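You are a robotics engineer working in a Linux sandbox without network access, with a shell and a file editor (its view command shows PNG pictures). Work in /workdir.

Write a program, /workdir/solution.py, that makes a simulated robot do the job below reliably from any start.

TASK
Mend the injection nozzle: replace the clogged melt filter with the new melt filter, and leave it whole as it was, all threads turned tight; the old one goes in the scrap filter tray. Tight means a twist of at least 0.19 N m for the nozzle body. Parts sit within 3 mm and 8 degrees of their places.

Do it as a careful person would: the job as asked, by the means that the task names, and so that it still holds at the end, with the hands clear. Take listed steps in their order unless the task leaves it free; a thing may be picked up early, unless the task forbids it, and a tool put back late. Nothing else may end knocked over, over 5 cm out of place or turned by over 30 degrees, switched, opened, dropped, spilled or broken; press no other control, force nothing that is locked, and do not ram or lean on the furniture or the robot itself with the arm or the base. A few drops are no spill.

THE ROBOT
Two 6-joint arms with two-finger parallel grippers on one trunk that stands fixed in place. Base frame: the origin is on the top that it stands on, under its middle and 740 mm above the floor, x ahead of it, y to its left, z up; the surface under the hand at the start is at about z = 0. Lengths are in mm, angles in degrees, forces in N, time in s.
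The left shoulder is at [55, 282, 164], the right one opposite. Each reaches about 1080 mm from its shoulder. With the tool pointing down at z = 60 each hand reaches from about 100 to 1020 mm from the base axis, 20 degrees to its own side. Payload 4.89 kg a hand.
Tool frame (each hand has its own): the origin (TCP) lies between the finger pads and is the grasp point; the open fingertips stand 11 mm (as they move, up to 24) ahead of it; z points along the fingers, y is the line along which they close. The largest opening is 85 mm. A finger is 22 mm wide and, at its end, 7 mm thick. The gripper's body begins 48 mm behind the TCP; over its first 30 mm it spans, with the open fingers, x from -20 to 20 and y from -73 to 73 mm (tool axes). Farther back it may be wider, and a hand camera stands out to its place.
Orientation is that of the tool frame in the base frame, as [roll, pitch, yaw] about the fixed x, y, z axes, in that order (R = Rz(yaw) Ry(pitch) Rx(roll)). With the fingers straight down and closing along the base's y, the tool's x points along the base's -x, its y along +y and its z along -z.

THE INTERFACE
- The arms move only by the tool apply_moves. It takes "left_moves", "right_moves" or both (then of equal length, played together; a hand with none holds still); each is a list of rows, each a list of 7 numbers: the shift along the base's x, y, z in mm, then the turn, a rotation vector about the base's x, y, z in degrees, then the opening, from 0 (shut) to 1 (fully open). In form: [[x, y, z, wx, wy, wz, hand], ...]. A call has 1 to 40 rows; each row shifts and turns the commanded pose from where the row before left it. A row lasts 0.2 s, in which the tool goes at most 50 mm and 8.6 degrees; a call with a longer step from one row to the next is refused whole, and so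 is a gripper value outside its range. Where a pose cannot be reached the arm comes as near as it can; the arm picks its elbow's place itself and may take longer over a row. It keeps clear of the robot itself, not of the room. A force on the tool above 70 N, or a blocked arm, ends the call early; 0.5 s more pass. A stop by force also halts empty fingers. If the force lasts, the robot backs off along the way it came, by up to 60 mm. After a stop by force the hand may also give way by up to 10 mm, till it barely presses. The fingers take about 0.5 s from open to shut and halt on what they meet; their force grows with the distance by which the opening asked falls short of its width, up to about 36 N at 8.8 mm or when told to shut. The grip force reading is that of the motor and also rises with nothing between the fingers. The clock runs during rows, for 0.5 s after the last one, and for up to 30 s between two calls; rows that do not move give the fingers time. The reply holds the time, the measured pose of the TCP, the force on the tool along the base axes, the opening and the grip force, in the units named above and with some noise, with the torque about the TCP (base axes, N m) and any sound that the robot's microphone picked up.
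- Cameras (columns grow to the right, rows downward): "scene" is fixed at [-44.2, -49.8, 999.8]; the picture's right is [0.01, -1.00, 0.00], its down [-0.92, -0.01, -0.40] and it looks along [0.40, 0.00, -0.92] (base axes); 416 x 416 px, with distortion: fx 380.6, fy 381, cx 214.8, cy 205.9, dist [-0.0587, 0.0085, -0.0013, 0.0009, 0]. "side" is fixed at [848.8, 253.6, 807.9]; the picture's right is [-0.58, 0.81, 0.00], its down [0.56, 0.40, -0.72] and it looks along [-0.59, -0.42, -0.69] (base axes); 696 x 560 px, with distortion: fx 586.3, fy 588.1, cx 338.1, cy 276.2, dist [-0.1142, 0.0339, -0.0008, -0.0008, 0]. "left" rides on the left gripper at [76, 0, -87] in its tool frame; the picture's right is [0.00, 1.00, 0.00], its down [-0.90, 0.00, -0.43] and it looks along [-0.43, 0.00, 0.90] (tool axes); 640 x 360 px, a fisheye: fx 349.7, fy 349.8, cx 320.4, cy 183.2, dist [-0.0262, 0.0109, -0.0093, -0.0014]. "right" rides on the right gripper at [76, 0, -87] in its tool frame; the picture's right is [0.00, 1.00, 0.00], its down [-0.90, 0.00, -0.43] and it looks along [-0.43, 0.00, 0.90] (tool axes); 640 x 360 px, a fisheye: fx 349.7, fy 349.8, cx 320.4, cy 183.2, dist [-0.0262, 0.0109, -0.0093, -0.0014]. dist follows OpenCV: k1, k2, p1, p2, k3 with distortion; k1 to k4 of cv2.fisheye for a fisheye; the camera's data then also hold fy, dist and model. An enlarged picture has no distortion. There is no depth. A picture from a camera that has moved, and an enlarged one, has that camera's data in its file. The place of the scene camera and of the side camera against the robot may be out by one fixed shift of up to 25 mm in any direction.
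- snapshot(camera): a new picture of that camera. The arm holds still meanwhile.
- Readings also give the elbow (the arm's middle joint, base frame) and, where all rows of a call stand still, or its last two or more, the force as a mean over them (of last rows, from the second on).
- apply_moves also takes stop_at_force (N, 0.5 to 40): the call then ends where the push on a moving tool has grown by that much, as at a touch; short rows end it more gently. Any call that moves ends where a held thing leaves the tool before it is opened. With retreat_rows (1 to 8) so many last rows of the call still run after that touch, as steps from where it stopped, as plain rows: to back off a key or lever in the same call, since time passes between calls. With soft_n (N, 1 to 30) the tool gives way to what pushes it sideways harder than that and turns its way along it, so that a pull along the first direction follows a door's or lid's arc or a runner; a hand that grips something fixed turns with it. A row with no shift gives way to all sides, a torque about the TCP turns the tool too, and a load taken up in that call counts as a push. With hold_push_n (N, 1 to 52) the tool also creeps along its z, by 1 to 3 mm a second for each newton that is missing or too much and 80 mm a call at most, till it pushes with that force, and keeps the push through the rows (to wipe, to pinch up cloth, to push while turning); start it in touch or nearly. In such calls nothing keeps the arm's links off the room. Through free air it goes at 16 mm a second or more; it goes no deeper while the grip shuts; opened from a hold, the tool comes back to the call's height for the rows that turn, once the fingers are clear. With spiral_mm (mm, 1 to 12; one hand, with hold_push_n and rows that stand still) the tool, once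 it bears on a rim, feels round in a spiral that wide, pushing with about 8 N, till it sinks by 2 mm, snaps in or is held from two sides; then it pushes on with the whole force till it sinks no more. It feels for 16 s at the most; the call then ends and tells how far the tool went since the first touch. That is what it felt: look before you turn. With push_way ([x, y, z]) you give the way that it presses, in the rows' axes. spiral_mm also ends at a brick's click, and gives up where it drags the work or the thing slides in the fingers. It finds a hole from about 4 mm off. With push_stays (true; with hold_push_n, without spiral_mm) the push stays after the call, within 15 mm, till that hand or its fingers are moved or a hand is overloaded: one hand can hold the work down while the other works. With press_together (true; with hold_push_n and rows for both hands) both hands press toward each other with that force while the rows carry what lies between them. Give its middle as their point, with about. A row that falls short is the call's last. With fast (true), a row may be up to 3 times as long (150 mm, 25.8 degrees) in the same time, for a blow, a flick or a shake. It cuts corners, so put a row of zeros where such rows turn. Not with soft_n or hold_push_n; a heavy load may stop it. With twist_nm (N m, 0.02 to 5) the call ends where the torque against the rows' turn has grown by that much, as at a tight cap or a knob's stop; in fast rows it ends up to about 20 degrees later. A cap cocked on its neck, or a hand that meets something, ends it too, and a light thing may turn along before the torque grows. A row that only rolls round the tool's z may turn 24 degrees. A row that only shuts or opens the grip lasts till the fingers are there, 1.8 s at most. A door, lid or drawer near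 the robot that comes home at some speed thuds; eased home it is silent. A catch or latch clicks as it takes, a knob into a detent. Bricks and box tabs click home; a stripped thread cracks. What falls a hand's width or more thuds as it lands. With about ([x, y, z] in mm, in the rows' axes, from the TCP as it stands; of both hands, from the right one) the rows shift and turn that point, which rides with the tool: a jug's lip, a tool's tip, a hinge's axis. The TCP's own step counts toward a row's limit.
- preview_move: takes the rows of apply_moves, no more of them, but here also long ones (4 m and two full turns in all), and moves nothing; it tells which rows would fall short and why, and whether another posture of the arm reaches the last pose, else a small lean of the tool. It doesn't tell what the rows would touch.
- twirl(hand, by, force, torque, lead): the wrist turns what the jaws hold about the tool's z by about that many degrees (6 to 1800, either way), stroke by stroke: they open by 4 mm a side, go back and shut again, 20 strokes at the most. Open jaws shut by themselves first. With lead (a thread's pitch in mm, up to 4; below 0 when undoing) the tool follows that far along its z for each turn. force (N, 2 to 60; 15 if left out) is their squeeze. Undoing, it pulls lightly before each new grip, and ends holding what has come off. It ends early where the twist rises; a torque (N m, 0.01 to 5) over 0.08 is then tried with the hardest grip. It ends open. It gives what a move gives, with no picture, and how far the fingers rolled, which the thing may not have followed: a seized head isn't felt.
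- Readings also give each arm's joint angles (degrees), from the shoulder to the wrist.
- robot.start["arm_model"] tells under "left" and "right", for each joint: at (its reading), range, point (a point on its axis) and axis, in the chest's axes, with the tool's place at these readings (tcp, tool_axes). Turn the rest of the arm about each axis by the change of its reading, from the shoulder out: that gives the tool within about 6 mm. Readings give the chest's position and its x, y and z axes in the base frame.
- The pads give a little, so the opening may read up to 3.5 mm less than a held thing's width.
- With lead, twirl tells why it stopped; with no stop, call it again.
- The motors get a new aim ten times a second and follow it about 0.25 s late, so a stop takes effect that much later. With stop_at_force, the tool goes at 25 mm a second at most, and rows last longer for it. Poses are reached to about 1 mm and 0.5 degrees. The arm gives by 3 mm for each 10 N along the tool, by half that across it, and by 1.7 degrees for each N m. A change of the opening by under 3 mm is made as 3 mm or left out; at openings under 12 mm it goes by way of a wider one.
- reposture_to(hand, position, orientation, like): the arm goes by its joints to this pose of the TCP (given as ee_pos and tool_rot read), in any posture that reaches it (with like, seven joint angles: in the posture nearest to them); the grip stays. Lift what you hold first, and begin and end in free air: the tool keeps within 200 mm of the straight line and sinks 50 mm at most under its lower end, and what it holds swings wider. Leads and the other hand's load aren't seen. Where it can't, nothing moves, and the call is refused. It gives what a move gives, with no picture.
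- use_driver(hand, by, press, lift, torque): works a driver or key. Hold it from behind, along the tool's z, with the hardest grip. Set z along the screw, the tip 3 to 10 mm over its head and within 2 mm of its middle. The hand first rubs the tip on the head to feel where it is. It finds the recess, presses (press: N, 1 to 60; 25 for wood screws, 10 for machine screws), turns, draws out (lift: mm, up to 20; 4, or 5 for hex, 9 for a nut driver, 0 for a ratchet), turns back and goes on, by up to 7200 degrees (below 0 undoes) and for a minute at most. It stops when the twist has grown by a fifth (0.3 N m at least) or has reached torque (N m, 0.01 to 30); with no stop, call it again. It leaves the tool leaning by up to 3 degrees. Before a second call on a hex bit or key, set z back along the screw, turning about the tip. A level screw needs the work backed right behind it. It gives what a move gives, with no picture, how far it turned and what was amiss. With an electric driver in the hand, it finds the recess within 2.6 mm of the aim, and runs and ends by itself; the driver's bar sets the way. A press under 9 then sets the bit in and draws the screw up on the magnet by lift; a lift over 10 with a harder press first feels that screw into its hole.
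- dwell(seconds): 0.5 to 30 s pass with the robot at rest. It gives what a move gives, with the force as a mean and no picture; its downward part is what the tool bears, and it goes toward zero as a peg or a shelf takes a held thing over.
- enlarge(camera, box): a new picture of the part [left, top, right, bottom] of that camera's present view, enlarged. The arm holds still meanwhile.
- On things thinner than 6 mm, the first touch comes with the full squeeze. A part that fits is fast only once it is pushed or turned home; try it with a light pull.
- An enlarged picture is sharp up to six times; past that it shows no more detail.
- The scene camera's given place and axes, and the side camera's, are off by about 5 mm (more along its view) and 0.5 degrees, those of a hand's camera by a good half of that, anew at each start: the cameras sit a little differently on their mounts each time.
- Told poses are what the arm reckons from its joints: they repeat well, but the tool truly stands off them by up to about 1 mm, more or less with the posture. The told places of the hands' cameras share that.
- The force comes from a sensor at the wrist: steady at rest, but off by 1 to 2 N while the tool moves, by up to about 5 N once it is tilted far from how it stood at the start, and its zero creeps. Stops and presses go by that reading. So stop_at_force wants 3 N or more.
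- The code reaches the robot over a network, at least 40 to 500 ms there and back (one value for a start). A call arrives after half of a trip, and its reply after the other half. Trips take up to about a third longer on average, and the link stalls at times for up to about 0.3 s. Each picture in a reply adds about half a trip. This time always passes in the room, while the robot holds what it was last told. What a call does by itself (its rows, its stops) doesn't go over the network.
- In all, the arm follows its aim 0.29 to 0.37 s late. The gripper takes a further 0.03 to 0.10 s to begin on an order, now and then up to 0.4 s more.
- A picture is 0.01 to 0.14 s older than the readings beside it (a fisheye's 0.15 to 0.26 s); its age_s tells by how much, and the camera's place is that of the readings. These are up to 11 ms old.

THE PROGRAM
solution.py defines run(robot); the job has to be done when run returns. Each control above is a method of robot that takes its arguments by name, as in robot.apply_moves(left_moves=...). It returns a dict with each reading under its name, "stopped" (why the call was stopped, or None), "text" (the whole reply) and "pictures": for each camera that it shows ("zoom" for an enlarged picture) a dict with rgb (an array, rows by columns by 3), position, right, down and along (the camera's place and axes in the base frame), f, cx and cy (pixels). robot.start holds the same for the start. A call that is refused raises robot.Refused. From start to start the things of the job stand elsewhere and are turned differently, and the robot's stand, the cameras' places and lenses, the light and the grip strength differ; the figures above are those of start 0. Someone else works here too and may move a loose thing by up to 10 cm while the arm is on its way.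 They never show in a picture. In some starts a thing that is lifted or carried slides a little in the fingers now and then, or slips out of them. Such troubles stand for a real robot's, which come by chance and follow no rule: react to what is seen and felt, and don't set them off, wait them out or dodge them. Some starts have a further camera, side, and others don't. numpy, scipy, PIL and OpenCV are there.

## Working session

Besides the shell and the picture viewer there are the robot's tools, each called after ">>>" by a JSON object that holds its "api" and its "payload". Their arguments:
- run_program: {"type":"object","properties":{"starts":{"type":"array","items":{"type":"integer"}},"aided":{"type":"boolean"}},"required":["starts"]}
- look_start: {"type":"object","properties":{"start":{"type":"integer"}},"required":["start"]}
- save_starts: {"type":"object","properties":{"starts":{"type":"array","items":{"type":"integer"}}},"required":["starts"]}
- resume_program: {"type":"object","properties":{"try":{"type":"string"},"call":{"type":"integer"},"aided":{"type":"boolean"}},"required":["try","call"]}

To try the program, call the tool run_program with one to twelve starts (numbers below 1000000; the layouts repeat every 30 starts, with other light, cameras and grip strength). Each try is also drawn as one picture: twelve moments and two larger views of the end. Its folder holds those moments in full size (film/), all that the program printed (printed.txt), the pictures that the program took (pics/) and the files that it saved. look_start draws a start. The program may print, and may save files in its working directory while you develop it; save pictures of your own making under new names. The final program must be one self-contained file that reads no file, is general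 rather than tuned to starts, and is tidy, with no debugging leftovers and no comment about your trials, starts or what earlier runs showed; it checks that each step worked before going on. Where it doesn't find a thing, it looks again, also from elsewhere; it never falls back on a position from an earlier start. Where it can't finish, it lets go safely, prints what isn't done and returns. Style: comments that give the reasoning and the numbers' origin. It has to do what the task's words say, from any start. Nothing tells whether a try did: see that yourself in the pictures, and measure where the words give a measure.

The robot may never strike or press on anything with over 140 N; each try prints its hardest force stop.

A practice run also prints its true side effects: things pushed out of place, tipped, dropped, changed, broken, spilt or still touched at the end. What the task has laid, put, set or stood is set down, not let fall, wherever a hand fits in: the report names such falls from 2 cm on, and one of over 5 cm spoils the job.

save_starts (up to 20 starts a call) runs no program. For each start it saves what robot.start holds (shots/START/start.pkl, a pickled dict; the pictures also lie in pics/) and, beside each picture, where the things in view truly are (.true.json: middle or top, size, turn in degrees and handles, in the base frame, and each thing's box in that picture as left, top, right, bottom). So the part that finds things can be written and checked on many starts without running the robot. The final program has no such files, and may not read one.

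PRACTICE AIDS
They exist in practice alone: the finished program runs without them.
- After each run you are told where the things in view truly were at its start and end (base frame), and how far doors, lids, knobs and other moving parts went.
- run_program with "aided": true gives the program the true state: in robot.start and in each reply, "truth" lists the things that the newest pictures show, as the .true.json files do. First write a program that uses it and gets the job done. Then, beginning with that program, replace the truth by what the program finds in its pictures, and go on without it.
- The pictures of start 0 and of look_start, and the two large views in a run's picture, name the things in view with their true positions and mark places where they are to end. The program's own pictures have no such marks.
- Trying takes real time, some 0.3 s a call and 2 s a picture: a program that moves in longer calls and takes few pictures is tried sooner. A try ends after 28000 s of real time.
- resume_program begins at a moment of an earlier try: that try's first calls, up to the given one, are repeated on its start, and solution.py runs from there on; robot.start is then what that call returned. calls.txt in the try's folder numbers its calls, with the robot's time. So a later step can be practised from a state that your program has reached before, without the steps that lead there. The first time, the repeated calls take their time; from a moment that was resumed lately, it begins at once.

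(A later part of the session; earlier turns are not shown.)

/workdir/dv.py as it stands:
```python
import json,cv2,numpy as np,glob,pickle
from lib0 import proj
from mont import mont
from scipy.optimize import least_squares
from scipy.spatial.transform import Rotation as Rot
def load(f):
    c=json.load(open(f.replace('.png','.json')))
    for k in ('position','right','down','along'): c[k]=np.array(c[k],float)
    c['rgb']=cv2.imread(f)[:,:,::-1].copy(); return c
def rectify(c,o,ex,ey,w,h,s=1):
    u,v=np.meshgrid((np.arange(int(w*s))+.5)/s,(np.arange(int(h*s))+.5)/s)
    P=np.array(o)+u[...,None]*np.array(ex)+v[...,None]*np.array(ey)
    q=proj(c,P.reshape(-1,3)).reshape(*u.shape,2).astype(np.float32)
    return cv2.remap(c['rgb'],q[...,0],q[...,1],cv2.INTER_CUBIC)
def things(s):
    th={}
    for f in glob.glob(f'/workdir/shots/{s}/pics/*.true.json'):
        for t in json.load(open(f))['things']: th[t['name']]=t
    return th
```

```bash
cd /workdir && cat src/g_job.py
```

```text
class Handling(Looking):
    """Picking the parts up and putting them down."""

    @staticmethod
    def grasps(hand, part, tilts=TILTS):
        """Poses in which a hand can take a part, the best first."""
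        if not part.lying:
            return hand.facing(part.foot + part.grip * UP, tilts)
        # Best is a slant toward the part's top by half the turn that will stand it up. The leading corner
        # of the pads goes past the part's axis, down to 2.5 mm over what the part lies on.
        axes = [part.axis, -part.axis] if part.reversible and part.axis[2] < 0.3 else [part.axis]
        poses = []
        for share, depth, side, axis in itertools.product((0.5, 0.4, 0.6, 0, -0.25, 0.25, -0.5),
                                                          (min(part.width / 2 - 2.5, 15), 4), (1, -1), axes):
            toward, lean = bearing(axis)
            slant = toward + 90 * (1 - side), side * share * lean
            corner = part.middle + (part.waist - part.height / 2) * axis - depth * UP
            ahead = tool_axes([0, 0, 0, *slant]) @ (-11 * np.sign(slant[1]), 0, fingertips(part.width))
            poses.append((*(at_height(corner, max(corner[2], 2.5)) - ahead), *slant))
        return np.array(poses)

    def fetch(self, part, plans, hands=None):
        """Pick a part up. plans(hand) gives options, each a grasp and the poses that must be possible after it."""
        hands = hands or self.hands[:1]
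        for _ in range(4):
            for hand in [] if part.lying else hands:
                with contextlib.suppress(NoRoom):
                    return self.pick(hand, part, plans)
            takers = [(hand, option[-1][4]) for hand in hands for option in plans(hand)]
            if not takers:
                break
            self.ferry(part, *takers[0])
        raise NoRoom("the %s cannot be taken as it has to be" % part.name)

    def ferry(self, part, taker, tilt):
        """Move a part, by whichever hand and grasp will do, to stand where a hand can take it at a tilt."""
        if not part.lying:
            self.spurned.append(part.foot)
        for hand in self.hands:
            try:
                self.pick(hand, part, lambda hand: self.grasps(hand, part)[:, None])
            except NoRoom:
                continue
            self.lift(hand)
            self.park(hand, taker, tilt)
            return self.find_lost()
        raise NoRoom("neither hand reaches the %s" % part.name)

    def pick(self, hand, part, plans):
        """Look at a part from just over it, go down round it and shut the fingers; returns the hand."""
        opening = part.width + 20
        for _ in range(4):
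            options = np.array(plans(hand))
            if not len(options):
                raise NoRoom("the %s cannot be taken where it has to go" % part.name)
            tried = [any((np.abs(grasp - pose) < (10, 10, 10, 25, 25)).all() for pose in self.blocked)
                     for grasp in hand.unwound(options[:, 0])]
            options = options if all(tried) else options[np.logical_not(tried)]
            top = self.stack_top() if self.mounted(part) else part.top[2] + part.lying * part.radius
            lifted = options[:, :1] + (0, 0, CARRY + (top - part.foot[2] if self.mounted(part) else 0), 0, 0)
            options = np.concatenate([options, lifted, backed(options[:, :1], top - options[:, :1, 2] + 70)], 1)
            grasp, *later, above = self.choose(hand, options, gripper_balls(opening), [part])
            hand.jaws(opening)
            self.travel(hand, above, then=[grasp, *later])
            foot, yaw = part.foot, part.yaw
            if not part.lying and not self.measure(hand, part):
                break
            if np.linalg.norm(part.foot - foot) > 5 or abs(wrap(part.yaw - yaw)) > 12 and part is self.band:
                continue
            grasp[:3] += part.foot - foot
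            near = backed(grasp, top - grasp[2] + 32)  # the fingertips are still over the part's top
            if hand.follow([near], 10, still=0) or hand.follow([grasp], 5, stop_at_force=8):
                self.blocked.append(grasp)
            elif self.shut_on(hand, part, grasp):
                return hand
            hand.jaws(opening)
            hand.follow([above], 10)
            break
        raise self.lose(part, part.foot, "the %s is not where it was" % part.name)

    @staticmethod
    def lose(part, place, why):
        """Note that a part has to be searched for; returns the failure to raise."""
        part.foot, part.lost_at = None, place
        return Failed(why)

    @staticmethod
    def shut_on(hand, part, grasp):
        """Shut the fingers; returns whether they stopped at the part's width."""
        hand.settle(grasp)
        hand.jaws(0)
        log("took", part.name, hand.width, hand.pose - grasp, hand.force)
        if not -2.5 < hand.width - part.width < (6 if part.lying else 2.5):  # the terminal may stick out sideways
            return False
        hand.grip, part.foot = Grip(part, hand.pose, hand.width), None
        return True

    @staticmethod
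    def let_go(hand, xy, z, margin=20):
        """Open in two steps, since a sudden opening can flick a light part."""
        part = hand.grip.part
        part.stand(xy, z)
        part.yaw, hand.grip = hand.pose[3] + hand.grip.yaw, None
        hand.jaws(hand.width + 5, part.width + margin)
        return part

    def release(self, hand, xy, z):
        """Let go, draw back and see that the part stands where it was left."""
        part = self.let_go(hand, xy, z)
        top = self.stack_top() if self.mounted(part) else part.top[2]
        self.draw_back(hand, top + 70)
        if not self.measure(hand, part):
            raise self.lose(part, part.foot, "the %s did not stay where it was put" % part.name)

    def lift(self, hand):
        """Draw the held part straight up, until it is clear of the fixture or the tray."""
        foot = hand.grip.foot(hand.pose)
        under = np.linalg.norm(foot[:2] - self.plate[:2]) < 5
        height = max(self.stack_top() + COMFORT + 2 if under else CARRY, foot[2] + 15)
        stopped = hand.follow([hand.pose + (0, 0, height - foot[2], 0, 0)], 5, still=0, stop_at_force=30)
        log("lifted", hand.grip.part.name, hand.force, hand.width, stopped)
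        self.check_load(hand)
        if stopped:
            raise Failed("the %s is caught as it rises" % hand.grip.part.name)

    def lower(self, hand, z, force):
        """Go down until the held part bears on something; returns how far its foot then is over height z."""
        def over():
            return hand.grip.foot(hand.pose)[2] - z

        stopped = over() > 12 and hand.follow([hand.pose - (0, 0, over() - 8, 0, 0)], 5, 0, stop_at_force=force + 1)
        stopped = stopped or hand.follow([hand.pose - (0, 0, over() + 7, 0, 0)], 1.5, 0, stop_at_force=force)
        log("lowered", hand.grip.part.name, over(), hand.pose, hand.force, hand.width, bool(stopped))
        self.check_load(hand)
        if not stopped and abs(over()) > 2.5:
            raise NoRoom("the %s found no footing" % hand.grip.part.name)
        return over()

    def set_down(self, hand, z):
        if self.lower(hand, z, 4) > CARRY + 1:
            self.spurned.append(hand.pose)
            raise Failed("something is in the way under the %s" % hand.grip.part.name)
        self.release(hand, hand.grip.foot(hand.pose), z)

    def free_spots(self, hand, tilt):
        """Bare table near the fixture where a hand has room to pick a part up at a tilt, the best first."""
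        spots = grid(self.plate[0] + span(300, 15), self.plate[1] + span(300, 15), [0])
        disc = np.array([turn("z", a) @ (r, 0, 0) for a in range(0, 360, 30) for r in (15, 35, 55)], np.float32)
        table = np.max([shown([view], "table", spots[:, None] + disc) for view in self.overview], 0)
        spots = spots[np.sort(table, 1)[:, 1] > 0.5]
        gap = self.distance(spots + 10 * UP)
        others = [self.plate, *self.spurned] + [part.foot for part in self.parts if part.foot is not None]
        apart = np.linalg.norm(spots[:, None, :2] - [place[:2] for place in others], axis=2)
        # 125 mm keeps the camera, which stands out 107 mm, off the other parts at any yaw.
        cost = apart[:, 0] + 5 * np.maximum(125 - apart.min(1), 0) + 5 * np.maximum(55 - gap, 0)
        order = np.argsort(cost)[:150]
        poses = np.array([(x, y, 40, hand.heading((x, y)) + yaw, tilt) for x, y, _ in spots[order]
                          for yaw in range(-150, 151, 30)]).reshape(-1, 5)
        if not len(poses):
            raise NoRoom("there is no free spot on the table")
        cramped = (self.room(hand, poses, gripper_balls(63)) < COMFORT - 1).reshape(len(order), -1).mean(1)
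        return spots[order[np.argsort(cost[order] + 150 * cramped + 1000 * (cramped == 1))]]

    def park(self, hand, taker=None, tilt=0):
        """Stand the held part on a free spot of the table, for the working hand or another taker."""
        grip, spots = hand.grip, self.free_spots(taker or self.hands[0], tilt)
        if abs(grip.tilt) > 60:
            return self.lay_down(hand, spots[:60])
        options = [[grip.pose(spot, z, yaw) for z in (1, CARRY, 100)] for some in np.array_split(spots, 15)
                   for turns in (slice(0, 7), slice(7, None)) for spot in some for yaw in hand.yaws(spot)[turns]]
        down, above, _ = self.choose(hand, options, hand.tool(20))
        log("parking", grip.part.name, down)
        self.travel(hand, above, then=[down])
        self.set_down(hand, 0)

    def lay_down(self, hand, spots):
        """Lay a part that cannot be stood up from this hold on a free spot, turned so that it can from the next."""
        slant = -45 * np.sign(hand.grip.tilt)
        stages = (50, hand.pose[4]), (30, hand.pose[4]), (30, slant), (120, slant)
        options = [[(x, y, z, yaw, tilt) for z, tilt in stages] for x, y, _ in spots for yaw in hand.yaws((x, y))]
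        above, down, *_ = self.choose(hand, options, gripper_balls(hand.width + 20))
        self.travel(hand, above, then=[down])
        self.abandon(hand)

    def mount(self, hand, yaws):
        """Carry the held part over the fixture, at one of some yaws, and lower it until it rests."""
        grip, top, z = hand.grip, self.stack_top(), hand.grip.part.rest
        options = [[grip.pose(self.plate, height, yaw) for height in (top + COMFORT + 2, top + 5, z)] for yaw in yaws]
        above, near, down = self.choose(hand, options, hand.tool(20))
        self.travel(hand, above, then=[down])
        hand.follow([near], 10, stop_at_force=6)
        hand.settle(near)
        over = self.lower(hand, z, 6)
        for spiral in (3, 5):
            if over > 2.5:  # on a rim, unless the part has slid in the fingers
                hand.send([], still=10, hold_push_n=10, spiral_mm=spiral, push_way=[0, 0, -1])
                self.check_load(hand)
                over = grip.foot(hand.pose)[2] - z
                log("spiral", over, hand.pose - down, hand.force)
        if over > 7:
            raise Failed("the %s does not go home" % grip.part.name)
        self.release(hand, self.plate, z)

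    @staticmethod
    def abandon(hand):
        """Give up a hold. If the part is still between the fingers, first bring it down on what is under it."""
        part = hand.grip.part
        part.lost_at, hand.grip = hand.grip.foot(hand.pose), None
        if hand.width > 3:
            hand.follow([at_height(hand.pose, 20)], 1.5, 0, stop_at_force=4)
            hand.jaws(hand.width + 5, part.width + 20)

    def recover(self):
        """After a step has failed: put down what is held, and find what is lost."""
        for hand in self.hands:
            if hand.grip:
                hand.send([], still=3)
                if abs(hand.width - hand.grip.width) > 3:
                    self.abandon(hand)
                else:
                    self.lift(hand)
                    self.park(hand)
        self.find_lost()

    def find_lost(self):
        for part in self.parts:
            if part.foot is None and part.lost_at is not None:
                self.search(part, part.lost_at, 200)


PITCH = 2.0  # mm a turn: the body rises 6 mm in the three turns that free it
TIGHT = 0.19  # N m, as the task asks


class Job(Handling):
    """The steps. Each begins from wherever its part is, so that it can be tried again."""

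    band_home = body_home = None  # the yaws that they had when they were first taken

    def at_fixture(self, part, z, yaw):
        return np.array([*self.plate[:2], z + part.grip, yaw, 0.0])

    def band_grasps(self):
        """Yaws at which the fingers miss the terminal; first those at which the camera sees it."""
        return [self.band.yaw + side + more for side in (180, 0) for more in (0, 20, -20, 40, -40)]

    def take_off_band(self):
        band = self.band
        if self.mounted(band):
            hand = self.fetch(band, lambda hand: [[self.at_fixture(band, band.foot[2], yaw)]
                                                  for yaw in self.band_grasps()])
            self.band_home = band.yaw if self.band_home is None else self.band_home
            self.lift(hand)
            self.park(hand)

    def stroke(self):
        """The lowest and highest yaw between which the hand can turn the body."""
        hand, body = self.hands[0], self.body
        heading = hand.heading(self.plate)
        options = [[self.at_fixture(body, body.seat, heading + yaw) for yaw in np.linspace(a, a + size, 21)]
                   for size in (300, 240, 180, 120, 60) for a in np.arange(-150, 151 - size, 30)]
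        poses = self.choose(hand, options, gripper_balls(body.width + 20))
        return poses[0, 3], poses[-1, 3]

    def take_body(self, yaw, yaws):
        """Grip the body on its thread, with the other arm clear of a stroke over these yaws."""
        body = self.body
        return self.pick(self.hands[0], body,
                         lambda hand: [[self.at_fixture(body, body.foot[2], each) for each in (yaw, *yaws)]])

    def regrip(self, hand, yaw, z):
        """Let the body go, turn the wrist back and take it again."""
        body = self.let_go(hand, self.plate, z, margin=12)
        hand.roll(yaw - hand.pose[3], 0, 23)
        grasp = self.at_fixture(body, z, yaw)
        hand.follow([grasp], 10)
        if not self.shut_on(hand, body, grasp):
            raise Failed("the nozzle body cannot be gripped again")

    def take_off_body(self):
        body = self.body
        if not self.mounted(body):
            return
        low, high = self.stroke()
        z = body.foot[2]
        hand = self.take_body(low, np.linspace(low, high, 7))
        self.body_home = body.yaw if self.body_home is None else self.body_home
        left = (body.rest - z) / PITCH * 360 + 40  # degrees to the thread's end, and a little past it
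        for _ in range(40):
            if left > 5:
                if hand.pose[3] > high - 5:
                    self.regrip(hand, low, z)
                before = hand.pose[3]
                hand.roll(min(high - before, left), PITCH, 15, still=1)
                log("undo", left, hand.pose, hand.force, hand.torque)
                left -= hand.pose[3] - before
                z = min(z + PITCH * (hand.pose[3] - before) / 360, body.rest)
            elif hand.follow([hand.pose + (0, 0, 6, 0, 0)], 1.5, 0, stop_at_force=14):  # 5 N of that is its weight
                self.check_load(hand)
                hand.follow([self.at_fixture(body, z, hand.pose[3])], 5)
                left = 120
            else:
                self.lift(hand)
                return self.park(hand)
        self.let_go(hand, self.plate, z)
        raise Failed("the nozzle body does not come off its thread")

    def tray_places(self, hand, tilt):
        """Poses that stand the old filter in the tray, in its middle if that can be reached."""
        spots = placed(grid([0, 20, -20, 35, -35], [0, 15, -15], [TRAY_FLOOR + self.old.grip]), self.tray)
        poses = np.concatenate([hand.facing(spot, [tilt]) for spot in spots])
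        return np.stack([poses, poses + (0, 0, 45, 0, 0)], 1)

    def onward_plans(self, hand, part, places):
        """Options for a filter, which may be turned on the way but must keep its tilt in the hand."""
        options = []
        for tilt in TILTS:
            try:
                place = self.choose(hand, places(hand, tilt), gripper_balls(part.width + 20), [part])
            except NoRoom:
                continue
            options += [[grasp, *place] for grasp in self.grasps(hand, part, [tilt])]
        return options

    def scrap_old_filter(self):
        old = self.old
        if self.in_tray(old):
            return
        hand = self.fetch(old, lambda hand: self.onward_plans(hand, old, self.tray_places), self.hands)
        self.lift(hand)
        for _ in range(3):
            down, above = self.choose(hand, self.tray_places(hand, hand.grip.tilt), hand.tool(20))
            self.travel(hand, above, then=[down])
            view = hand.glance()  # the tray is loose: see that it fits where it was about as well as anywhere
            _, best = find_pattern([view], TRAY, self.tray, 140, np.arange(0, 180, 30), 20)
            there = pattern_score([view], TRAY, self.tray[None])[0]
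            log("tray", _, best, "known", self.tray, there)
            if there > max(0.3, best - 0.2):
                self.set_down(hand, TRAY_FLOOR)
                if self.in_tray(old):
                    return
                raise Failed("the clogged filter is not in the tray")
            self.find_tray([view], self.tray, 140)
        raise Failed("the scrap tray does not stay put")

    def fit_new_filter(self):
        new = self.new

        def places(hand, tilt):
            poses = hand.facing((*self.plate[:2], new.seat + new.grip), [tilt])
            return np.stack([poses, poses + (0, 0, 30, 0, 0)], 1)

        if not self.mounted(new):
            hand = self.fetch(new, lambda hand: self.onward_plans(hand, new, places))
            self.lift(hand)
            self.mount(hand, hand.yaws(self.plate))

    def put_back(self, part, yaws, home):
        """Take a part at one of yaws() and mount it turned as it was at home."""
        hand = self.fetch(part, lambda hand: [[(*part.foot[:2], part.foot[2] + part.grip, yaw, 0),
                                               self.at_fixture(part, part.rest, yaw + home - part.yaw)]
                                              for yaw in yaws(hand)])
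        self.lift(hand)
        self.mount(hand, [home - hand.grip.yaw])

    def screw_on_body(self):
        body = self.body
        if not self.mounted(body):
            # The thread takes wherever the body is set on, and is tight some 6 degrees short of three turns later.
            self.put_back(body, lambda hand: hand.yaws(body.foot), self.body_home - 6)
        low, high = self.stroke()
        z = body.foot[2]
        hand = self.take_body(high, np.linspace(low, high, 7))
        zero, slow, twist = hand.torque[2], 0, 0.0
        for _ in range(60):
            if hand.pose[3] < low + 8:
                self.regrip(hand, high, z)
            before = hand.pose[3]
            if slow:  # once the twist has risen, go on in small steps and read it at rest
                hand.roll(-5, PITCH, 2, still=3)
                twist = hand.torque[2] - zero
                slow = slow + 1 if twist > 0.05 or slow < 4 else 0
            else:
                slow = int(bool(hand.roll(low - before, PITCH, 12, still=2, twist_nm=0.12, soft_n=3)))
            z = max(z + PITCH * (hand.pose[3] - before) / 360, body.seat)
            log("do up", slow, (body.rest - z) * 180, hand.pose, hand.force, hand.torque, twist)
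            if twist > 0.15 and z > body.seat + PITCH / 2:  # stiff half a turn or more too soon: cocked
                self.release(hand, self.plate, z)
                self.take_off_body()
                raise Failed("the nozzle body does not run down its thread")
            if twist > 1.5 * TIGHT or slow > 15:  # half as much again covers the sensor's error
                break
        held = hand.torque[2]
        self.release(hand, self.plate, body.seat)
        log("tight", held - hand.torque[2])
        if held - hand.torque[2] < TIGHT + 0.02:  # the sensor's zero creeps, so compare with the empty hand
            raise Failed("the nozzle body is not tight")

    def slide_on_band(self):
        band = self.band
        if not self.mounted(band):
            self.put_back(band, lambda hand: self.band_grasps(), self.band_home)
        for _ in range(3):  # being round, it can roll a little between the pads
            error = wrap(self.band_home - band.yaw)
            log("band yaw", band.yaw, self.band_home)
            if abs(error) < 3.5:
                return
            hand = self.pick(self.hands[0], band, lambda hand: [
                [self.at_fixture(band, band.seat, yaw + more) for more in (0, error)] for yaw in self.band_grasps()])
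            hand.roll(wrap(self.band_home - band.yaw), 0, 5, still=2)
            self.release(hand, self.plate, band.seat)
        raise Failed("the heater band's terminal does not point as it did")

    def stand_clear(self):
        for hand in self.hands:
            if hand.pose[2] < 250:
                self.travel(hand, hand.unwound(hand.rests()[0]))

    def persist(self, step):
        """Do a step, in up to eight attempts."""
        self.margin = 0.0
        for tries_left in range(7, -1, -1):
            try:
                self.recover()
                return step()
            except Failed as why:
                log("FAILED", step.__name__, str(why))
                if not tries_left:
                    raise
                if isinstance(why, NoRoom):  # plan differently next time
                    self.margin = (self.margin + 8) % 24

    def steps(self):
        return [(self.survey, "find the things"),
                (self.take_off_band, "take the heater band off"),
                (self.take_off_body, "unscrew the nozzle body"),
                (self.scrap_old_filter, "put the clogged filter in the scrap tray"),
                (self.fit_new_filter, "put the new filter in"),
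                (self.screw_on_body, "screw the nozzle body on tight"),
                (self.slide_on_band, "put the heater band back"),
                (self.stand_clear, "take the hands clear")]

    def give_up(self):
        """Set down what is held and raise the hands, as far as that can still be done."""
        self.floor = self.margin = 0.0
        for hand in self.hands:
            with contextlib.suppress(Failed, self.robot.Refused):
                if hand.grip:
                    self.abandon(hand)
                self.draw_back(hand, 200)


def run(robot):
    job = Job(robot)
    steps = job.steps()
    try:
        while steps:
            job.persist(steps[0][0])
            steps.pop(0)
    except (Failed, robot.Refused) as why:
        print("Stopped because %s. Not done: %s." % (why, "; ".join(words for _, words in steps)))
        job.give_up()
```

```bash
cd /workdir && cat src/z_dev.py src/z_drop.py src/z_res.py sh.sh edit.py summ2.py; ls; ls runs 2>/dev/null | tail -20
```

```text
# ---- development logging
import pickle, time as _time, traceback
np.set_printoptions(precision=1, suppress=True, linewidth=200)
LOG = []
_update = Hand.update
def _update2(self, reply):
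    _update(self, reply); self.force = np.array(reply[self.side + "_wrist_force"], float)
Hand.update = _update2
class Spy:
    def __init__(s, robot):
        s._r = robot; s.start = robot.start; s.Refused = robot.Refused; s.n = 0; s.truth = {}; s.t = 0; s.last = None
        s.take(robot.start)
    def take(s, r):
        t = r.get('truth')
        if isinstance(t, dict): t = t.get('things', t)
        if t:
            s.fresh = {x['name']: x for x in t}
            s.truth.update(s.fresh)
        s.t = r.get('time', s.t)
    def __getattr__(s, name):
        f = getattr(s._r, name)
        def call(**kw):
            s.n += 1
            r = f(**kw); s.take(r)
            extra = [l for l in r['text'].split('\n') if l and not l.startswith(('left_', 'right_', 'chest', 'time', 'right joints', 'left joints', 'stopped in', 'every row', 'head pan', 'hardest press'))]
            if name not in ('snapshot', 'enlarge'):
                s.last = r
                if extra: print('   #%d' % s.n, name, [e[:200] for e in extra], file=FULL)
                if r.get('stopped') and 'was asked' not in r['stopped'] and 'amount asked' not in r['stopped']: print('   #%d' % s.n, 'STOP', r['stopped'][:130], file=FULL)
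            else:
                h = [h for h in JOB.hands if h.side == kw['camera']]; h = h[0] if h else JOB.hands[0]
                LOG.append(dict(n=s.n, name=name, trim=h.trim.copy(), side=h.side, pose=h.pose.copy(), axes=h.axes.copy(), width=h.width, load=h.grip and h.grip.part.name, truth=dict(s.truth), plate=JOB.plate, tray=JOB.tray, leaflet=JOB.leaflet, block=JOB.block, parts={p.name: (p.foot, p.axis, p.yaw) for p in JOB.parts}, by=[f.name for f in traceback.extract_stack()[-7:-1]]))
            return r
        return call
NAMES = {'heater band': 'heater band', 'nozzle body': 'nozzle body', 'new filter': 'new melt filter', 'clogged filter': 'clogged melt filter', 'leaflet': 'nozzle leaflet', 'tray': 'scrap', 'terminal': 'heater band', 'hexagon': 'nozzle body'}
def log(*what):
    sp = SPY
    txt = ' '.join('%.2f' % w if isinstance(w, (float, np.floating)) else str(np.round(w, 2) if isinstance(w, np.ndarray) else w)[:90] for w in what)
    for w in what[:2]:
        if isinstance(w, str) and w in NAMES and what[0] in ('measured', 'leaflet', 'tray', 'terminal', 'hexagon', 'found') and NAMES[w] in sp.truth:
            t = sp.truth[NAMES[w]]; txt += '   TRUE%s %s yaw %s tilt %s' % ('' if NAMES[w] in sp.fresh else '(old)', t.get('centre', t.get('top')), t.get('yaw'), t.get('tilt'))
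    print('#%d t=%.0f %s' % (sp.n, sp.t, txt), file=FULL); FULL.flush()
    if what[0] == 'FAILED': print('#%d' % sp.n, txt)
_init = Job.__init__
def _init2(self, robot):
    global JOB
    _init(self, robot); JOB = self
Job.__init__ = _init2
import copy, os
def save_state(job, step):
    if 'overview' in job.__dict__ and not os.path.exists('overview.pkl'):
        pickle.dump([(v.data, v.origin, v.axes, v.clear) for v in job.overview], open('overview.pkl', 'wb'))
    def plain(o, skip=()):
        return {k: v for k, v in o.__dict__.items() if k not in ('robot', 'overview', 'hands', 'parts', 'band', 'body', 'old', 'new', 'upright', 'side_on', 'grip', 'part') + skip}
    S = dict(step=step, job=plain(job), parts=[plain(p) for p in job.parts], hands=[(plain(h, ('lens',)), h.grip and (h.grip.part.name, plain(h.grip))) for h in job.hands])
    STATES[SPY.n] = copy.deepcopy(S); pickle.dump(STATES, open('states.pkl', 'wb'))
STATES = {}
_recover = Job.recover
def _recover2(self):
    save_state(self, CURRENT[0]); return _recover(self)
Job.recover = _recover2
CURRENT = [None]
_persist = Job.persist
def _persist2(self, step):
    CURRENT[0] = step.__name__; log('STEP', step.__name__); return _persist(self, step)
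Job.persist = _persist2
_run = run
def run(robot):
    global FULL, SPY
    FULL = open('log.txt', 'w'); LOG.clear(); STATES.clear()
    t0 = _time.time(); SPY = Spy(robot)
    try:
        _run(SPY)
    except Exception:
        traceback.print_exc(); traceback.print_exc(file=FULL)
    print('END calls %d t=%.0f real %.0f cpu %.0f MB %d' % (SPY.n, SPY.t, _time.time() - t0, _time.process_time(), __import__('resource').getrusage(0).ru_maxrss // 1024), file=FULL); FULL.close()
    pickle.dump(LOG, open('log.pkl', 'wb'))


# ---- practice only: let each part go once in mid-carry, to exercise the recovery
_send = Hand.send
DROP = {}
def _send2(self, steps, still=0, **options):
    by = [f.name for f in traceback.extract_stack()[-5:-1]]
    if self.grip and ('lift' in by or 'travel' in by):
        if not DROP:
            rng = np.random.default_rng(int(np.asarray(self.robot.start['pictures']['scene']['rgb']).sum()))
            for step in ('take_off_band', 'take_off_body', 'scrap_old_filter', 'fit_new_filter', 'screw_on_body', 'slide_on_band'):
                DROP[step] = int(rng.integers(3, 30 if step == 'take_off_band' else 22))
            DROP[rng.choice(['take_off_band', 'slide_on_band'])] = DROP[rng.choice(['take_off_body', 'screw_on_body'])] = 10 ** 6
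        k = DROP[CURRENT[0]]
        if k < len(steps):
            DROP[CURRENT[0]] = 10 ** 6
            rows = self.rows(list(steps[:k + 1]) + [np.zeros(6)] * 6)[-40:]
            for r in rows[-7:-3]: r[6] = (self.width + 12) / 85
            name = self.grip.part.name
            self.update(self.robot.apply_moves(**{self.side + '_moves': rows}))
            if abs(self.width - self.grip.width) <= 3:
                log('LETGO', name, 'kept'); return _send(self, steps[k + 1:], still, **options)
            log('LETGO', name, self.grip.foot(self.pose), self.width)
            return 'let go'
        DROP[CURRENT[0]] -= len(steps)
    return _send(self, steps, still, **options)
Hand.send = _send2
_run3 = run
def run(robot):
    DROP.clear(); _run3(robot)


# ---- resume from a saved state
import json
def _load(f):
    c = json.load(open(f.replace('.png', '.json')))
    for k in ('position', 'right', 'down', 'along'): c[k] = np.array(c[k], float)
    c['rgb'] = cv2.imread(f)[:, :, ::-1].copy(); return c
def _run(robot):
    run_dir, n = open('/workdir/resume.txt').read().split()[:2]; n = int(n); run_dir = '/workdir/runs/' + run_dir
    now = robot.start
    robot.start = pickle.load(open('/workdir/shots/%d/start.pkl' % (int(run_dir.split('start')[1]) % 30), 'rb'))
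    for side in ('left', 'right'): robot.start['pictures'][side] = _load(run_dir + '/pics/000_%s.png' % side)
    job = Job(robot); robot.n = n
    if os.path.exists(run_dir + '/states.pkl'):
        S = pickle.load(open(run_dir + '/states.pkl', 'rb'))[n]
        job.__dict__.update(S['job'])
        for p, d in zip(job.parts, S['parts']): p.__dict__.update(d)
        job.hands.sort(key=lambda h: h.side != S['hands'][0][0]['side'])
        for h, (d, g) in zip(job.hands, S['hands']):
            h.__dict__.update(d); h.update(now)
            if g:
                h.grip = Grip.__new__(Grip); h.grip.__dict__.update(g[1]); h.grip.part = [p for p in job.parts if p.name == g[0]][0]
        job.overview = []
        for data, o, a, c in pickle.load(open(run_dir + '/overview.pkl', 'rb')):
            v = View(data); v.origin, v.axes, v.clear = o, a, c; job.overview.append(v)
        first = S['step']
    else:
        import glob
        L = pickle.load(open(run_dir + '/log.pkl', 'rb'))
        F = [f for f in sorted(glob.glob(run_dir + '/pics/*.png'), key=lambda f: int(f.split('/')[-1].split('_')[0])) if '/000_' not in f]
        e = [e for e in L if e['n'] > n][0]
        job.plate, job.tray, job.leaflet = e['plate'], e['tray'], e['leaflet']
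        for p in job.parts: p.foot, p.axis, p.yaw = e['parts'][p.name]
        job.hands.sort(key=lambda h: h.side != e['side'])
        for h in job.hands: h.update(now)
        h = job.hands[0]; h.trim = e['trim']; h.opening = 85
        job.overview = [View(_load(f), h.trim) for f, x in zip(F, L) if x['name'] == 'snapshot'][:3]
        job.block = find_pattern(job.overview, BLOCK, job.plate, 340, np.arange(0, 180, 20), 10)[0]
        for p in job.parts:
            if p.foot is None: p.lost_at = at_height(h.pose[:3], 0); first = 'screw_on_body' if p is job.body else 'fit_new_filter'
        T = [x for x in L if x['trim'].any()][0]['parts']; job.band_home = job.body_home = T['heater band'][2]
    steps = [s for s, _ in job.steps()]; steps = steps[[s.__name__ for s in steps].index(first):]
    exec(' '.join(open('/workdir/resume.txt').read().split(' ', 2)[2:]), globals(), locals())
    try:
        for step in steps: job.persist(step)
    except Failed as why:
        print('Not done:', why)
#!/bin/sh
# sh.sh run from to : compact log
awk -v a=$2 -v b=$3 '{ if (match($0,/#[0-9]+/)) {n=substr($0,RSTART+1,RLENGTH-1)+0}; if (n>=a && n<=b) print }' runs/$1/log.txt | grep -v "stops so far\| undo \| do up " | sed -e 's/ t=[0-9]*//' -e 's/  */ /g' -e 's/ need .*//' -e 's/\.0\([], ]\)/\1/g' -e 's/ sight \[[^]]*\]//' | if [ -z "$4" ]; then grep -v " travel "; else cat; fi | cut -c1-150
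def sub(p,pairs):
    s=open(p).read()
    for a,b in pairs:
        assert s.count(a)==1,(p,s.count(a),a)
        s=s.replace(a,b)
    open(p,'w').write(s)
def between(p,a,b,new):
    s=open(p).read(); i=s.index(a); j=s.index(b,i) if b else len(s)
    open(p,'w').write(s[:i]+new+s[j:])
import sys,glob,re
for d in sorted(sum((glob.glob('runs/%s*'%a) for a in sys.argv[1:]),[])):
    L=open(d+'/log.txt').read().split('\n')
    print('==',d,L[-2][:60])
    out=[]
    for l in L:
        if re.search('FAILED|leant|out of reach|Error|left the tool|thud|crack|force on the tool',l): print('    ',l[:200])
        m=re.search(r'lowered (\w+ \w+) (-?[\d.]+)',l)
        if m: out.append('%s %.1f'%(m[1][:2],float(m[2])))
        m=re.search(r'spiral (-?[\d.]+)',l)
        if m: out.append('sp %.1f'%float(m[1]))
        m=re.search(r'(tight|band yaw) (.*)',l)
        if m and 'FAILED' not in l: out.append(m[0])
    print('   ',', '.join(out))
    sc={}
    for l in L:
        m=re.search(r'(measured|found) (\w+ \w+) \[.*?\] (-?[\d.]+)',l)
        if m: sc.setdefault(m[1][0]+':'+m[2][:2],[]).append(float(m[3]))
    rooms=[float(m[1]) for l in L if (m:=re.search(r' room (-?[\d.]+)',l))]
    print('    min scores',{k:min(v) for k,v in sc.items()},'min room',min(rooms) if rooms else None)
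__pycache__
build.sh
dl.py
dv.py
e1.py
e2.py
e3.py
e4.py
e5.py
e6.py
e7.py
edit.py
f0.txt
f1.txt
fake.py
fakeall.py
g1.py
g2.py
lib0.py
mont.py
patch.py
pics
resume.txt
runs
sh.sh
shots
solution.py
src
src_bak_027
src_v1
start0
summ.py
summ2.py
t1.py
t10.py
t11.py
t12.py
t13.py
t14.py
t15.py
t2.py
t3.py
t4.py
t5.py
t6.py
t7.py
t8.py
t9.py
v
v1.py
v2.py
v3.py
v4.py
v5.py
v6.py
v7.py
029_start124
029_start125
029_start126
029_start127
029_start128
029_start129
029_start130
029_start131
030_start30
030_start33
030_start35
030_start36
030_start37
030_start41
030_start43
030_start44
030_start45
030_start48
030_start55
030_start59
```

```bash
cd /workdir && for s in 30 35 36; do echo "=== $s"; grep -n "LETGO\|FAILED\|STEP\|STOP\|END\| found \| tray \|took" runs/030_start$s/log.txt | sed -e 's/ t=[0-9]*//' -e 's/  */ /g' -e 's/^[0-9]*://' | cut -c1-170 | head -70; done; ls runs/030_start30
```

```text
=== 30
#0 STEP survey
#21 tray [206.8 105.3 101.2] 0.82 TRUE [205.0, 104.0, 4.0] yaw -79.0 tilt None
#27 found new filter [312.1 41.7 22.3 0. 90. ] 0.49 TRUE [313.0, 41.0, 23.0] yaw -177.0 tilt 0
#27 STEP take_off_band
#34 took heater band 42.90 [0.2 0. 0.6 0.1 0. ] [-0.1 0.8 0.1]
#42 STEP take_off_body
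#49 took nozzle body 34.60 [ 0.1 -0.2 0.4 0. -0.1] [-0.2 0.1 0.5]
#56 took nozzle body 34.60 [ 0.1 -0.1 0.1 0. 0.2] [0.1 0.5 0.3]
#62 took nozzle body 34.60 [ 0. -0.1 -0.2 -0.4 0. ] [-0.2 0.2 0.2]
#67 took nozzle body 34.30 [ 0.3 -0.3 -0.3 -0.2 0.1] [-0.5 -0.2 0.2]
#70 LETGO nozzle body [300.9 -40. 96.1] 6.90
#70 FAILED take_off_body the nozzle body left the fingers
#80 found nozzle body [299.3 -39.3 90.6 0. 90. ] 0.65 TRUE [300.0, -40.0, 91.0] yaw -80.0 tilt 0
#87 took nozzle body 34.60 [-0.1 -0.2 -0.4 -0.1 0.1] [0.1 0.5 0.7]
#97 STEP scrap_old_filter
#104 took clogged filter 18.20 [0.5 0. 0.1 0.4 0.2] [ 0.8 -0.7 0.5]
#105 LETGO clogged filter kept
 #108 STOP stopped in row 4 (left hand): the held thing left the tool; the commanded pose is now the measured one
#108 FAILED scrap_old_filter the clogged filter left the fingers
#119 found clogged filter [239.7 42.1 8.4 20. -4.8] 0.44 TRUE [241.0, 41.0, 9.0] yaw 111.0 tilt 90
#127 took clogged filter 22.10 [-0.2 -0.1 1.9 -0.4 0.1] [-0.1 2.7 11.4]
#142 found clogged filter [ 212.4 -190.8 8.5 190.4 0.2] 0.48 TRUE [213.0, -191.0, 9.0] yaw 101.0 tilt 90
#153 took clogged filter 21.40 [ 0.1 -0.7 2.1 0. 0. ] [0.5 0.6 7.9]
#169 FAILED scrap_old_filter the clogged filter is not where it was
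#179 found clogged filter [ 209.8 -190.3 22.9 0. 90. ] 0.32 TRUE [210.0, -191.0, 23.0] yaw 34.0 tilt 0
#187 FAILED scrap_old_filter the clogged filter is not where it was
#197 found clogged filter [ 209.6 -190. 22.9 0. 90. ] 0.43 TRUE [210.0, -191.0, 23.0] yaw 34.0 tilt 0
#205 FAILED scrap_old_filter the clogged filter is not where it was
#215 found clogged filter [ 209.6 -190.3 23.4 0. 90. ] 0.50 TRUE [210.0, -191.0, 23.0] yaw 34.0 tilt 0
#222 took clogged filter 17.50 [-0.3 0.1 -0.7 0. -0.1] [ 0.5 0.5 -0.1]
#226 tray [101.8 -62.2 97.5] 0.40 known [206.8 105.3 101.2] 0.00 TRUE [133.0, -83.0, 4.0] yaw -33.0 tilt None
#226 tray [101.8 -62.2 97.5] 0.40 TRUE [133.0, -83.0, 4.0] yaw -33.0 tilt None
#229 tray [134.3 -69.7 -22.5] 0.59 TRUE [133.0, -83.0, 4.0] yaw -33.0 tilt None
#232 tray [ 134.3 -109.7 60. ] 0.61 known [134.3 -69.7 -22.5] 0.45 TRUE [133.0, -83.0, 4.0] yaw -33.0 tilt None
#237 STEP fit_new_filter
#245 took new filter 17.50 [ 0.5 0. 0.2 0.1 -0.1] [-0.6 0.3 -0.4]
#254 STEP screw_on_body
#261 took nozzle body 34.30 [ 0.4 -0.3 -0.3 0.1 -0.2] [-1. 0.4 0.5]
#277 took nozzle body 34.30 [ 0.6 -0.4 -0.2 -0.1 0.2] [3.4 0.8 0.5]
#282 took nozzle body 34.60 [ 0.6 0.7 0.6 -0.1 -0.1] [2.9 0.9 0.2]
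#288 took nozzle body 34.60 [ 0.8 -0.1 0.4 -0.3 -0.2] [ 2.7 0.5 -0.2]
#293 took nozzle body 34.30 [ 0.7 -0.5 0.4 0.2 -0.1] [2.3 1.4 2.6]
#300 STEP slide_on_band
#300 FAILED slide_on_band neither hand reaches the heater band
#300 FAILED slide_on_band neither hand reaches the heater band
#300 FAILED slide_on_band neither hand reaches the heater band
#300 FAILED slide_on_band neither hand reaches the heater band
#300 FAILED slide_on_band neither hand reaches the heater band
#300 FAILED slide_on_band neither hand reaches the heater band
#300 FAILED slide_on_band neither hand reaches the heater band
#300 FAILED slide_on_band neither hand reaches the heater band
END calls 300 real 1002 cpu 81 MB 315
=== 35
#0 STEP survey
#21 tray [989.5 36.6 112.5] 0.78 TRUE [988.0, 38.0, 4.0] yaw 112.0 tilt None
#27 found new filter [718.6 410.3 22.1 0. 90. ] 0.46 TRUE [719.0, 412.0, 23.0] yaw 17.0 tilt 0
#27 STEP take_off_band
#35 took heater band 42.40 [-0.6 0.2 -0.3 -0.1 -0.1] [-0.2 0.3 1. ]
#43 STEP take_off_body
#50 took nozzle body 34.80 [-0.1 0.4 -0.8 -0.1 -0.2] [-0.1 1.3 1.2]
#55 took nozzle body 34.80 [-0.4 0.7 0.3 0.1 0.1] [-0.4 0.3 0.7]
#61 took nozzle body 34.80 [-0.1 0.7 -0.1 -0.3 -0.2] [-0.4 3.3 0.9]
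#66 took nozzle body 34.50 [-0.3 0.6 -0.3 0.1 0. ] [-0.4 3.1 1. ]
#76 STEP scrap_old_filter
#85 took clogged filter 17.60 [-0.1 -0.5 0. 0.1 0.2] [1.6 0.7 1.7]
#89 tray [984.5 39.1 112.5] 0.34 known [989.5 36.6 112.5] 0.16 TRUE [988.0, 38.0, 4.0] yaw 112.0 tilt None
#89 tray [984.5 39.1 112.5] 0.34 TRUE [988.0, 38.0, 4.0] yaw 112.0 tilt None
#91 LETGO clogged filter [908.6 -23.5 48.8] 0.00
#91 FAILED scrap_old_filter the clogged filter left the fingers
#105 found clogged filter [911.3 -35.2 12.5 66.8 -1.2] 0.53 TRUE [911.0, -34.0, 9.0] yaw 157.0 tilt 90
#115 took clogged filter 0.00 [ 0.4 -0.4 -0.1 0. 0.3] [1.5 0.8 0.4]
#117 FAILED scrap_old_filter the clogged filter is not where it was
#130 found clogged filter [875.4 -98.4 12.5 238.2 -0.9] 0.56 TRUE [875.0, -98.0, 9.0] yaw -32.0 tilt 90
#138 took clogged filter 17.90 [ 0.1 -0.2 0. 0.2 0.2] [1.2 0.6 0.8]
#156 took clogged filter 17.60 [ 0.2 -0. 0.1 0.3 0.3] [1.8 0.9 1.5]
#160 tray [984.5 41.6 112.5] 0.35 known [989.5 36.6 112.5] 0.16 TRUE [988.0, 38.0, 4.0] yaw 112.0 tilt None
#160 tray [984.5 41.6 112.5] 0.35 TRUE [988.0, 38.0, 4.0] yaw 112.0 tilt None
#166 tray [989.5 36.6 112.5] 0.95 TRUE [988.0, 38.0, 4.0] yaw 112.0 tilt None
 #170 STOP stopped in row 32 (right hand): the held thing left the tool; the commanded pose is now the measured one
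#170 FAILED scrap_old_filter the clogged filter left the fingers
#186 found clogged filter [ 733.7 -227.8 21.8 0. 90. ] 0.61 TRUE [734.0, -227.0, 23.0] yaw -119.0 tilt 0
#196 took clogged filter 17.60 [ 0.5 0.1 -0.2 0.2 0.1] [1.2 1.2 1. ]
#200 tray [983.2 39.1 112.5] 0.34 known [989.5 36.6 112.5] 0.19 TRUE [988.0, 38.0, 4.0] yaw 112.0 tilt None
#200 tray [983.2 39.1 112.5] 0.34 TRUE [988.0, 38.0, 4.0] yaw 112.0 tilt None
#206 tray [989.5 36.6 112.5] 0.93 TRUE [988.0, 38.0, 4.0] yaw 112.0 tilt None
#212 tray [983.2 39.1 112.5] 0.34 known [989.5 36.6 112.5] 0.18 TRUE [988.0, 38.0, 4.0] yaw 112.0 tilt None
#212 tray [983.2 39.1 112.5] 0.34 TRUE [988.0, 38.0, 4.0] yaw 112.0 tilt None
#218 tray [989.5 36.6 112.5] 0.93 TRUE [988.0, 38.0, 4.0] yaw 112.0 tilt None
#224 tray [987. 39.1 112.5] 0.35 known [989.5 36.6 112.5] 0.19 TRUE [988.0, 38.0, 4.0] yaw 112.0 tilt None
#224 tray [987. 39.1 112.5] 0.35 TRUE [988.0, 38.0, 4.0] yaw 112.0 tilt None
#230 tray [989.5 36.6 112.5] 0.94 TRUE [988.0, 38.0, 4.0] yaw 112.0 tilt None
#230 FAILED scrap_old_filter the scrap tray does not stay put
 #236 STOP stopped in row 11 (right hand): the held thing left the tool; the commanded pose is now the measured one
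#236 FAILED scrap_old_filter the clogged filter left the fingers
#249 found clogged filter [ 654.3 -209.1 8.6 176.2 -1.2] 0.50 TRUE [654.0, -208.0, 9.0] yaw -94.0 tilt 90
#255 took clogged filter 17.90 [-0.5 -0. 0.1 -0. 0. ] [-1.6 0.1 2.2]
#274 took clogged filter 17.60 [-0.3 0.9 -0.4 -0.2 -0.3] [ 0. -0.2 2.8]
#291 took clogged filter 17.60 [-0. 0.3 -0.6 -0.1 0. ] [1.9 1.5 0.5]
#295 tray [984.5 41.6 112.5] 0.35 known [989.5 36.6 112.5] 0.16 TRUE [988.0, 38.0, 4.0] yaw 112.0 tilt None
#295 tray [984.5 41.6 112.5] 0.35 TRUE [988.0, 38.0, 4.0] yaw 112.0 tilt None
#301 tray [989.5 36.6 112.5] 0.93 TRUE [988.0, 38.0, 4.0] yaw 112.0 tilt None
#307 tray [984.5 39.1 112.5] 0.33 known [989.5 36.6 112.5] 0.16 TRUE [988.0, 38.0, 4.0] yaw 112.0 tilt None
#307 tray [984.5 39.1 112.5] 0.33 TRUE [988.0, 38.0, 4.0] yaw 112.0 tilt None
 #309 STOP stopped in row 20 (right hand): the held thing left the tool; the commanded pose is now the measured one
#309 FAILED scrap_old_filter the clogged filter left the fingers
#323 found clogged filter [ 753.9 -218.3 12.1 305. -2.8] 0.52 TRUE [754.0, -216.0, 9.0] yaw 35.0 tilt 90
#331 took clogged filter 17.60 [ 0.2 0. -0.3 0.1 -0.4] [2.3 1.4 0.8]
#348 took clogged filter 17.60 [-0.2 0.2 0.2 -0.1 0. ] [ 2.1 1.5 -0.1]
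#352 tray [984.5 39.1 112.5] 0.34 known [989.5 36.6 112.5] 0.16 TRUE [988.0, 38.0, 4.0] yaw 112.0 tilt None
#352 tray [984.5 39.1 112.5] 0.34 TRUE [988.0, 38.0, 4.0] yaw 112.0 tilt None
#358 tray [989.5 36.6 112.5] 0.94 TRUE [988.0, 38.0, 4.0] yaw 112.0 tilt None
 #363 STOP stopped in row 4 (right hand): the held thing left the tool; the commanded pose is now the measured one
#363 FAILED scrap_old_filter the clogged filter left the fingers
#377 found clogged filter [ 858.4 -116.2 12. 268.4 1.1] 0.51 TRUE [859.0, -115.0, 9.0] yaw 179.0 tilt 90
#386 took clogged filter 17.60 [ 0.1 0.3 0.8 0.2 -0.1] [2.1 2.2 0.5]
#402 took clogged filter 17.60 [ 0.1 -0.5 0.1 -0.2 -0.1] [2.5 1.7 0.6]
#406 tray [959.5 51.6 22.5] 0.39 known [989.5 36.6 112.5] 0.27 TRUE [988.0, 38.0, 4.0] yaw 112.0 tilt None
#406 tray [959.5 51.6 22.5] 0.39 TRUE [988.0, 38.0, 4.0] yaw 112.0 tilt None
#412 tray [989.5 36.6 112.5] 0.94 TRUE [988.0, 38.0, 4.0] yaw 112.0 tilt None
#418 tray [959.5 51.6 18.8] 0.39 known [989.5 36.6 112.5] 0.28 TRUE [988.0, 38.0, 4.0] yaw 112.0 tilt None
#418 tray [959.5 51.6 18.8] 0.39 TRUE [988.0, 38.0, 4.0] yaw 112.0 tilt None
#424 tray [989.5 36.6 112.5] 0.95 TRUE [988.0, 38.0, 4.0] yaw 112.0 tilt None
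#430 tray [959.5 49.1 22.5] 0.40 known [989.5 36.6 112.5] 0.27 TRUE [988.0, 38.0, 4.0] yaw 112.0 tilt None
=== 36
#0 STEP survey
#21 tray [132.6 189.5 82.5] 0.78 TRUE [130.0, 190.0, 4.0] yaw -98.0 tilt None
#27 found new filter [258.9 -18.6 22.3 0. 90. ] 0.56 TRUE [259.0, -18.0, 23.0] yaw -164.0 tilt 0
#27 STEP take_off_band
#34 took heater band 42.80 [0.1 0.2 0.9 0.3 0.1] [ 0. -0.2 0.2]
#42 STEP take_off_body
#50 took nozzle body 34.30 [ 0.6 0.8 -0.5 -0.1 -0.1] [1.2 4.8 0.6]
#55 took nozzle body 34.90 [ 0.4 0.6 -0.4 0.2 0. ] [-2. 2. 0.9]
#60 took nozzle body 34.90 [ 0.3 0.6 0.2 0.2 -0.1] [-1.5 3.1 1.1]
#65 took nozzle body 34.30 [-0.2 0.9 -0.2 0.3 0.2] [ 0.4 -1.4 0.6]
#75 STEP scrap_old_filter
#82 took clogged filter 17.70 [-0.1 0.1 -0.5 -0. 0.4] [-1. 2.2 0.3]
#85 LETGO clogged filter [188.3 135.8 58.3] 0.00
#85 FAILED scrap_old_filter the clogged filter left the fingers
#96 found clogged filter [189.6 175.7 7.9 242.8 -1.6] 0.36 TRUE [190.0, 176.0, 9.0] yaw -27.0 tilt 90
#96 FAILED scrap_old_filter neither hand reaches the clogged filter
#96 FAILED scrap_old_filter neither hand reaches the clogged filter
#96 FAILED scrap_old_filter neither hand reaches the clogged filter
#96 FAILED scrap_old_filter neither hand reaches the clogged filter
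#96 FAILED scrap_old_filter neither hand reaches the clogged filter
#96 FAILED scrap_old_filter neither hand reaches the clogged filter
#96 FAILED scrap_old_filter neither hand reaches the clogged filter
END calls 97 real 409 cpu 44 MB 315
calls.txt
film
film.png
log.pkl
log.txt
overview.pkl
pics
printed.txt
solution.py
states.pkl
```

```bash
cd /workdir && cat dl.py; ./sh.sh 030_start35 76 91 t; ls runs/030_start35/pics | sort -n | head -60 | tr '\n' ' '
```

```text
import pickle,glob,json,cv2,numpy as np
exec(''.join(open(f'/workdir/src/{f}.py').read() for f in ('a_base','b_flat','c_round','d_arm','e_cell','f_look','g_job')))
from dv import load,mont
np.set_printoptions(precision=2,suppress=True,linewidth=200)
def log(*a): pass
NAMES = {'heater band': 'heater band', 'nozzle body': 'nozzle body', 'new filter': 'new melt filter', 'clogged filter': 'clogged melt filter'}
def entries(run):
    L=pickle.load(open(run+'/log.pkl','rb'))
    if isinstance(L,dict): L=L['pics']
    F=[f for f in sorted(glob.glob(run+'/pics/*.png'),key=lambda f:int(f.split('/')[-1].split('_')[0])) if '/000_' not in f]
    F=F[-len(L):]
    for e,f in zip(L,F): e['file']=f; e['run']=run
    return L
def view(e,trim=None):
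    v=View(load(e['file']),e['trim'] if trim is None else trim)
    b=gripper_balls(e['width'])[:18]; v.hide(e['pose'][:3]+b[:,:3]@e['axes'].T,1.25*b[:,3])
    return v
def gam(v): return (255*(v.rgb[:,:,::-1]/255.)**.65).astype(np.uint8).copy()
class R0:
    start=pickle.load(open('/workdir/shots/0/start.pkl','rb'))
def cell(e):
    j=Job(R0); j.plate,j.tray,j.leaflet,j.block=e['plate'],e['tray'],e['leaflet'],e.get('block')
    for p in j.parts: p.foot,p.axis,p.yaw=e['parts'][p.name]
    return j
def overlay(v,part,pose,im=None,col=(0,255,0)):
    im=gam(v) if im is None else im
    got={}
    orig=v.along_edges
    def spy(points,tangents,blur):
        a,c=orig(points,tangents,blur); got['p'],got['a']=points[0],a[0]; return a,c
    v.along_edges=spy; s=part.scores([v],np.array(pose,float)[None],0.3); del v.along_edges
    for (x,y),a in zip(v.pixels(got['p']),got['a']): cv2.circle(im,(int(x),int(y)),2,(0,255,0) if a>0.3 else (0,0,255) if a<0 else (0,255,255),-1)
    cv2.putText(im,'%.2f'%s[0,0],(5,40),0,0.7,(0,255,255),2)
    return im
#76 measured nozzle body [759.4 279.3 0. ] 0.67 off [-0.4 0.1 0. ] TRUE [760, 280, 45] yaw 130 tilt 0
#76 hexagon 40.00 0.56 was 52.60 TRUE [760, 280, 45] yaw 130 tilt 0
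#76 STEP scrap_old_filter
#77 travel right [ 837.3 143.8 140.9 -105.1 40. ] room 12.00
#77 travel left [530. 286. 440. 0. 0.] room 12.00
#82 measured clogged filter [847.9 190.5 42. ] 0.49 off [-1.6 1.4 0. ] TRUE [850, 190, 65] yaw 90 tilt 0
#85 took clogged filter 17.60 [-0.1 -0.5 0. 0.1 0.2] [1.6 0.7 1.7]
#86 lifted clogged filter [ 1.4 0.8 -1.9] 17.60 None
#86 travel right [ 989.5 36.6 92. -131.3 40.2] room 12.00
#89 tray [984.5 39.1 112.5] 0.34 known [989.5 36.6 112.5] 0.16 TRUE [988, 38, 4] yaw 112 tilt None
#89 tray [984.5 39.1 112.5] 0.34 TRUE [988, 38, 4] yaw 112 tilt None
#89 travel left [936.1 89.6 206.7 135.2 20. ] room 12.00
#89 travel right [ 530. -286. 440. 0. 0.] room 12.00
#91 LETGO clogged filter [908.6 -23.5 48.8] 0.00
#91 FAILED scrap_old_filter the clogged filter left the fingers
000_left.json 000_left.png 000_right.json 000_right.png 000_scene.json 000_scene.png 000_side.json 000_side.png 003_left.json 003_left.png 005_zoom.json 005_zoom.png 008_left.json 008_left.png 009_zoom.json 009_zoom.png 013_left.json 013_left.png 014_zoom.json 014_zoom.png 017_zoom.json 017_zoom.png 021_zoom.json 021_zoom.png 024_zoom.json 024_zoom.png 028_zoom.json 028_zoom.png 032_zoom.json 032_zoom.png 037_zoom.json 037_zoom.png 053_zoom.json 053_zoom.png 058_zoom.json 058_zoom.png 096_zoom.json 096_zoom.png 103_zoom.json 103_zoom.png 112_right.json 112_right.png 122_left.json 122_left.png 125_zoom.json 125_zoom.png 131_zoom.json 131_zoom.png 152_left.json 152_left.png 155_zoom.json 155_zoom.png 160_zoom.json 160_zoom.png 179_zoom.json 179_zoom.png 185_zoom.json 185_zoom.png 193_right.json 193_right.png 
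```

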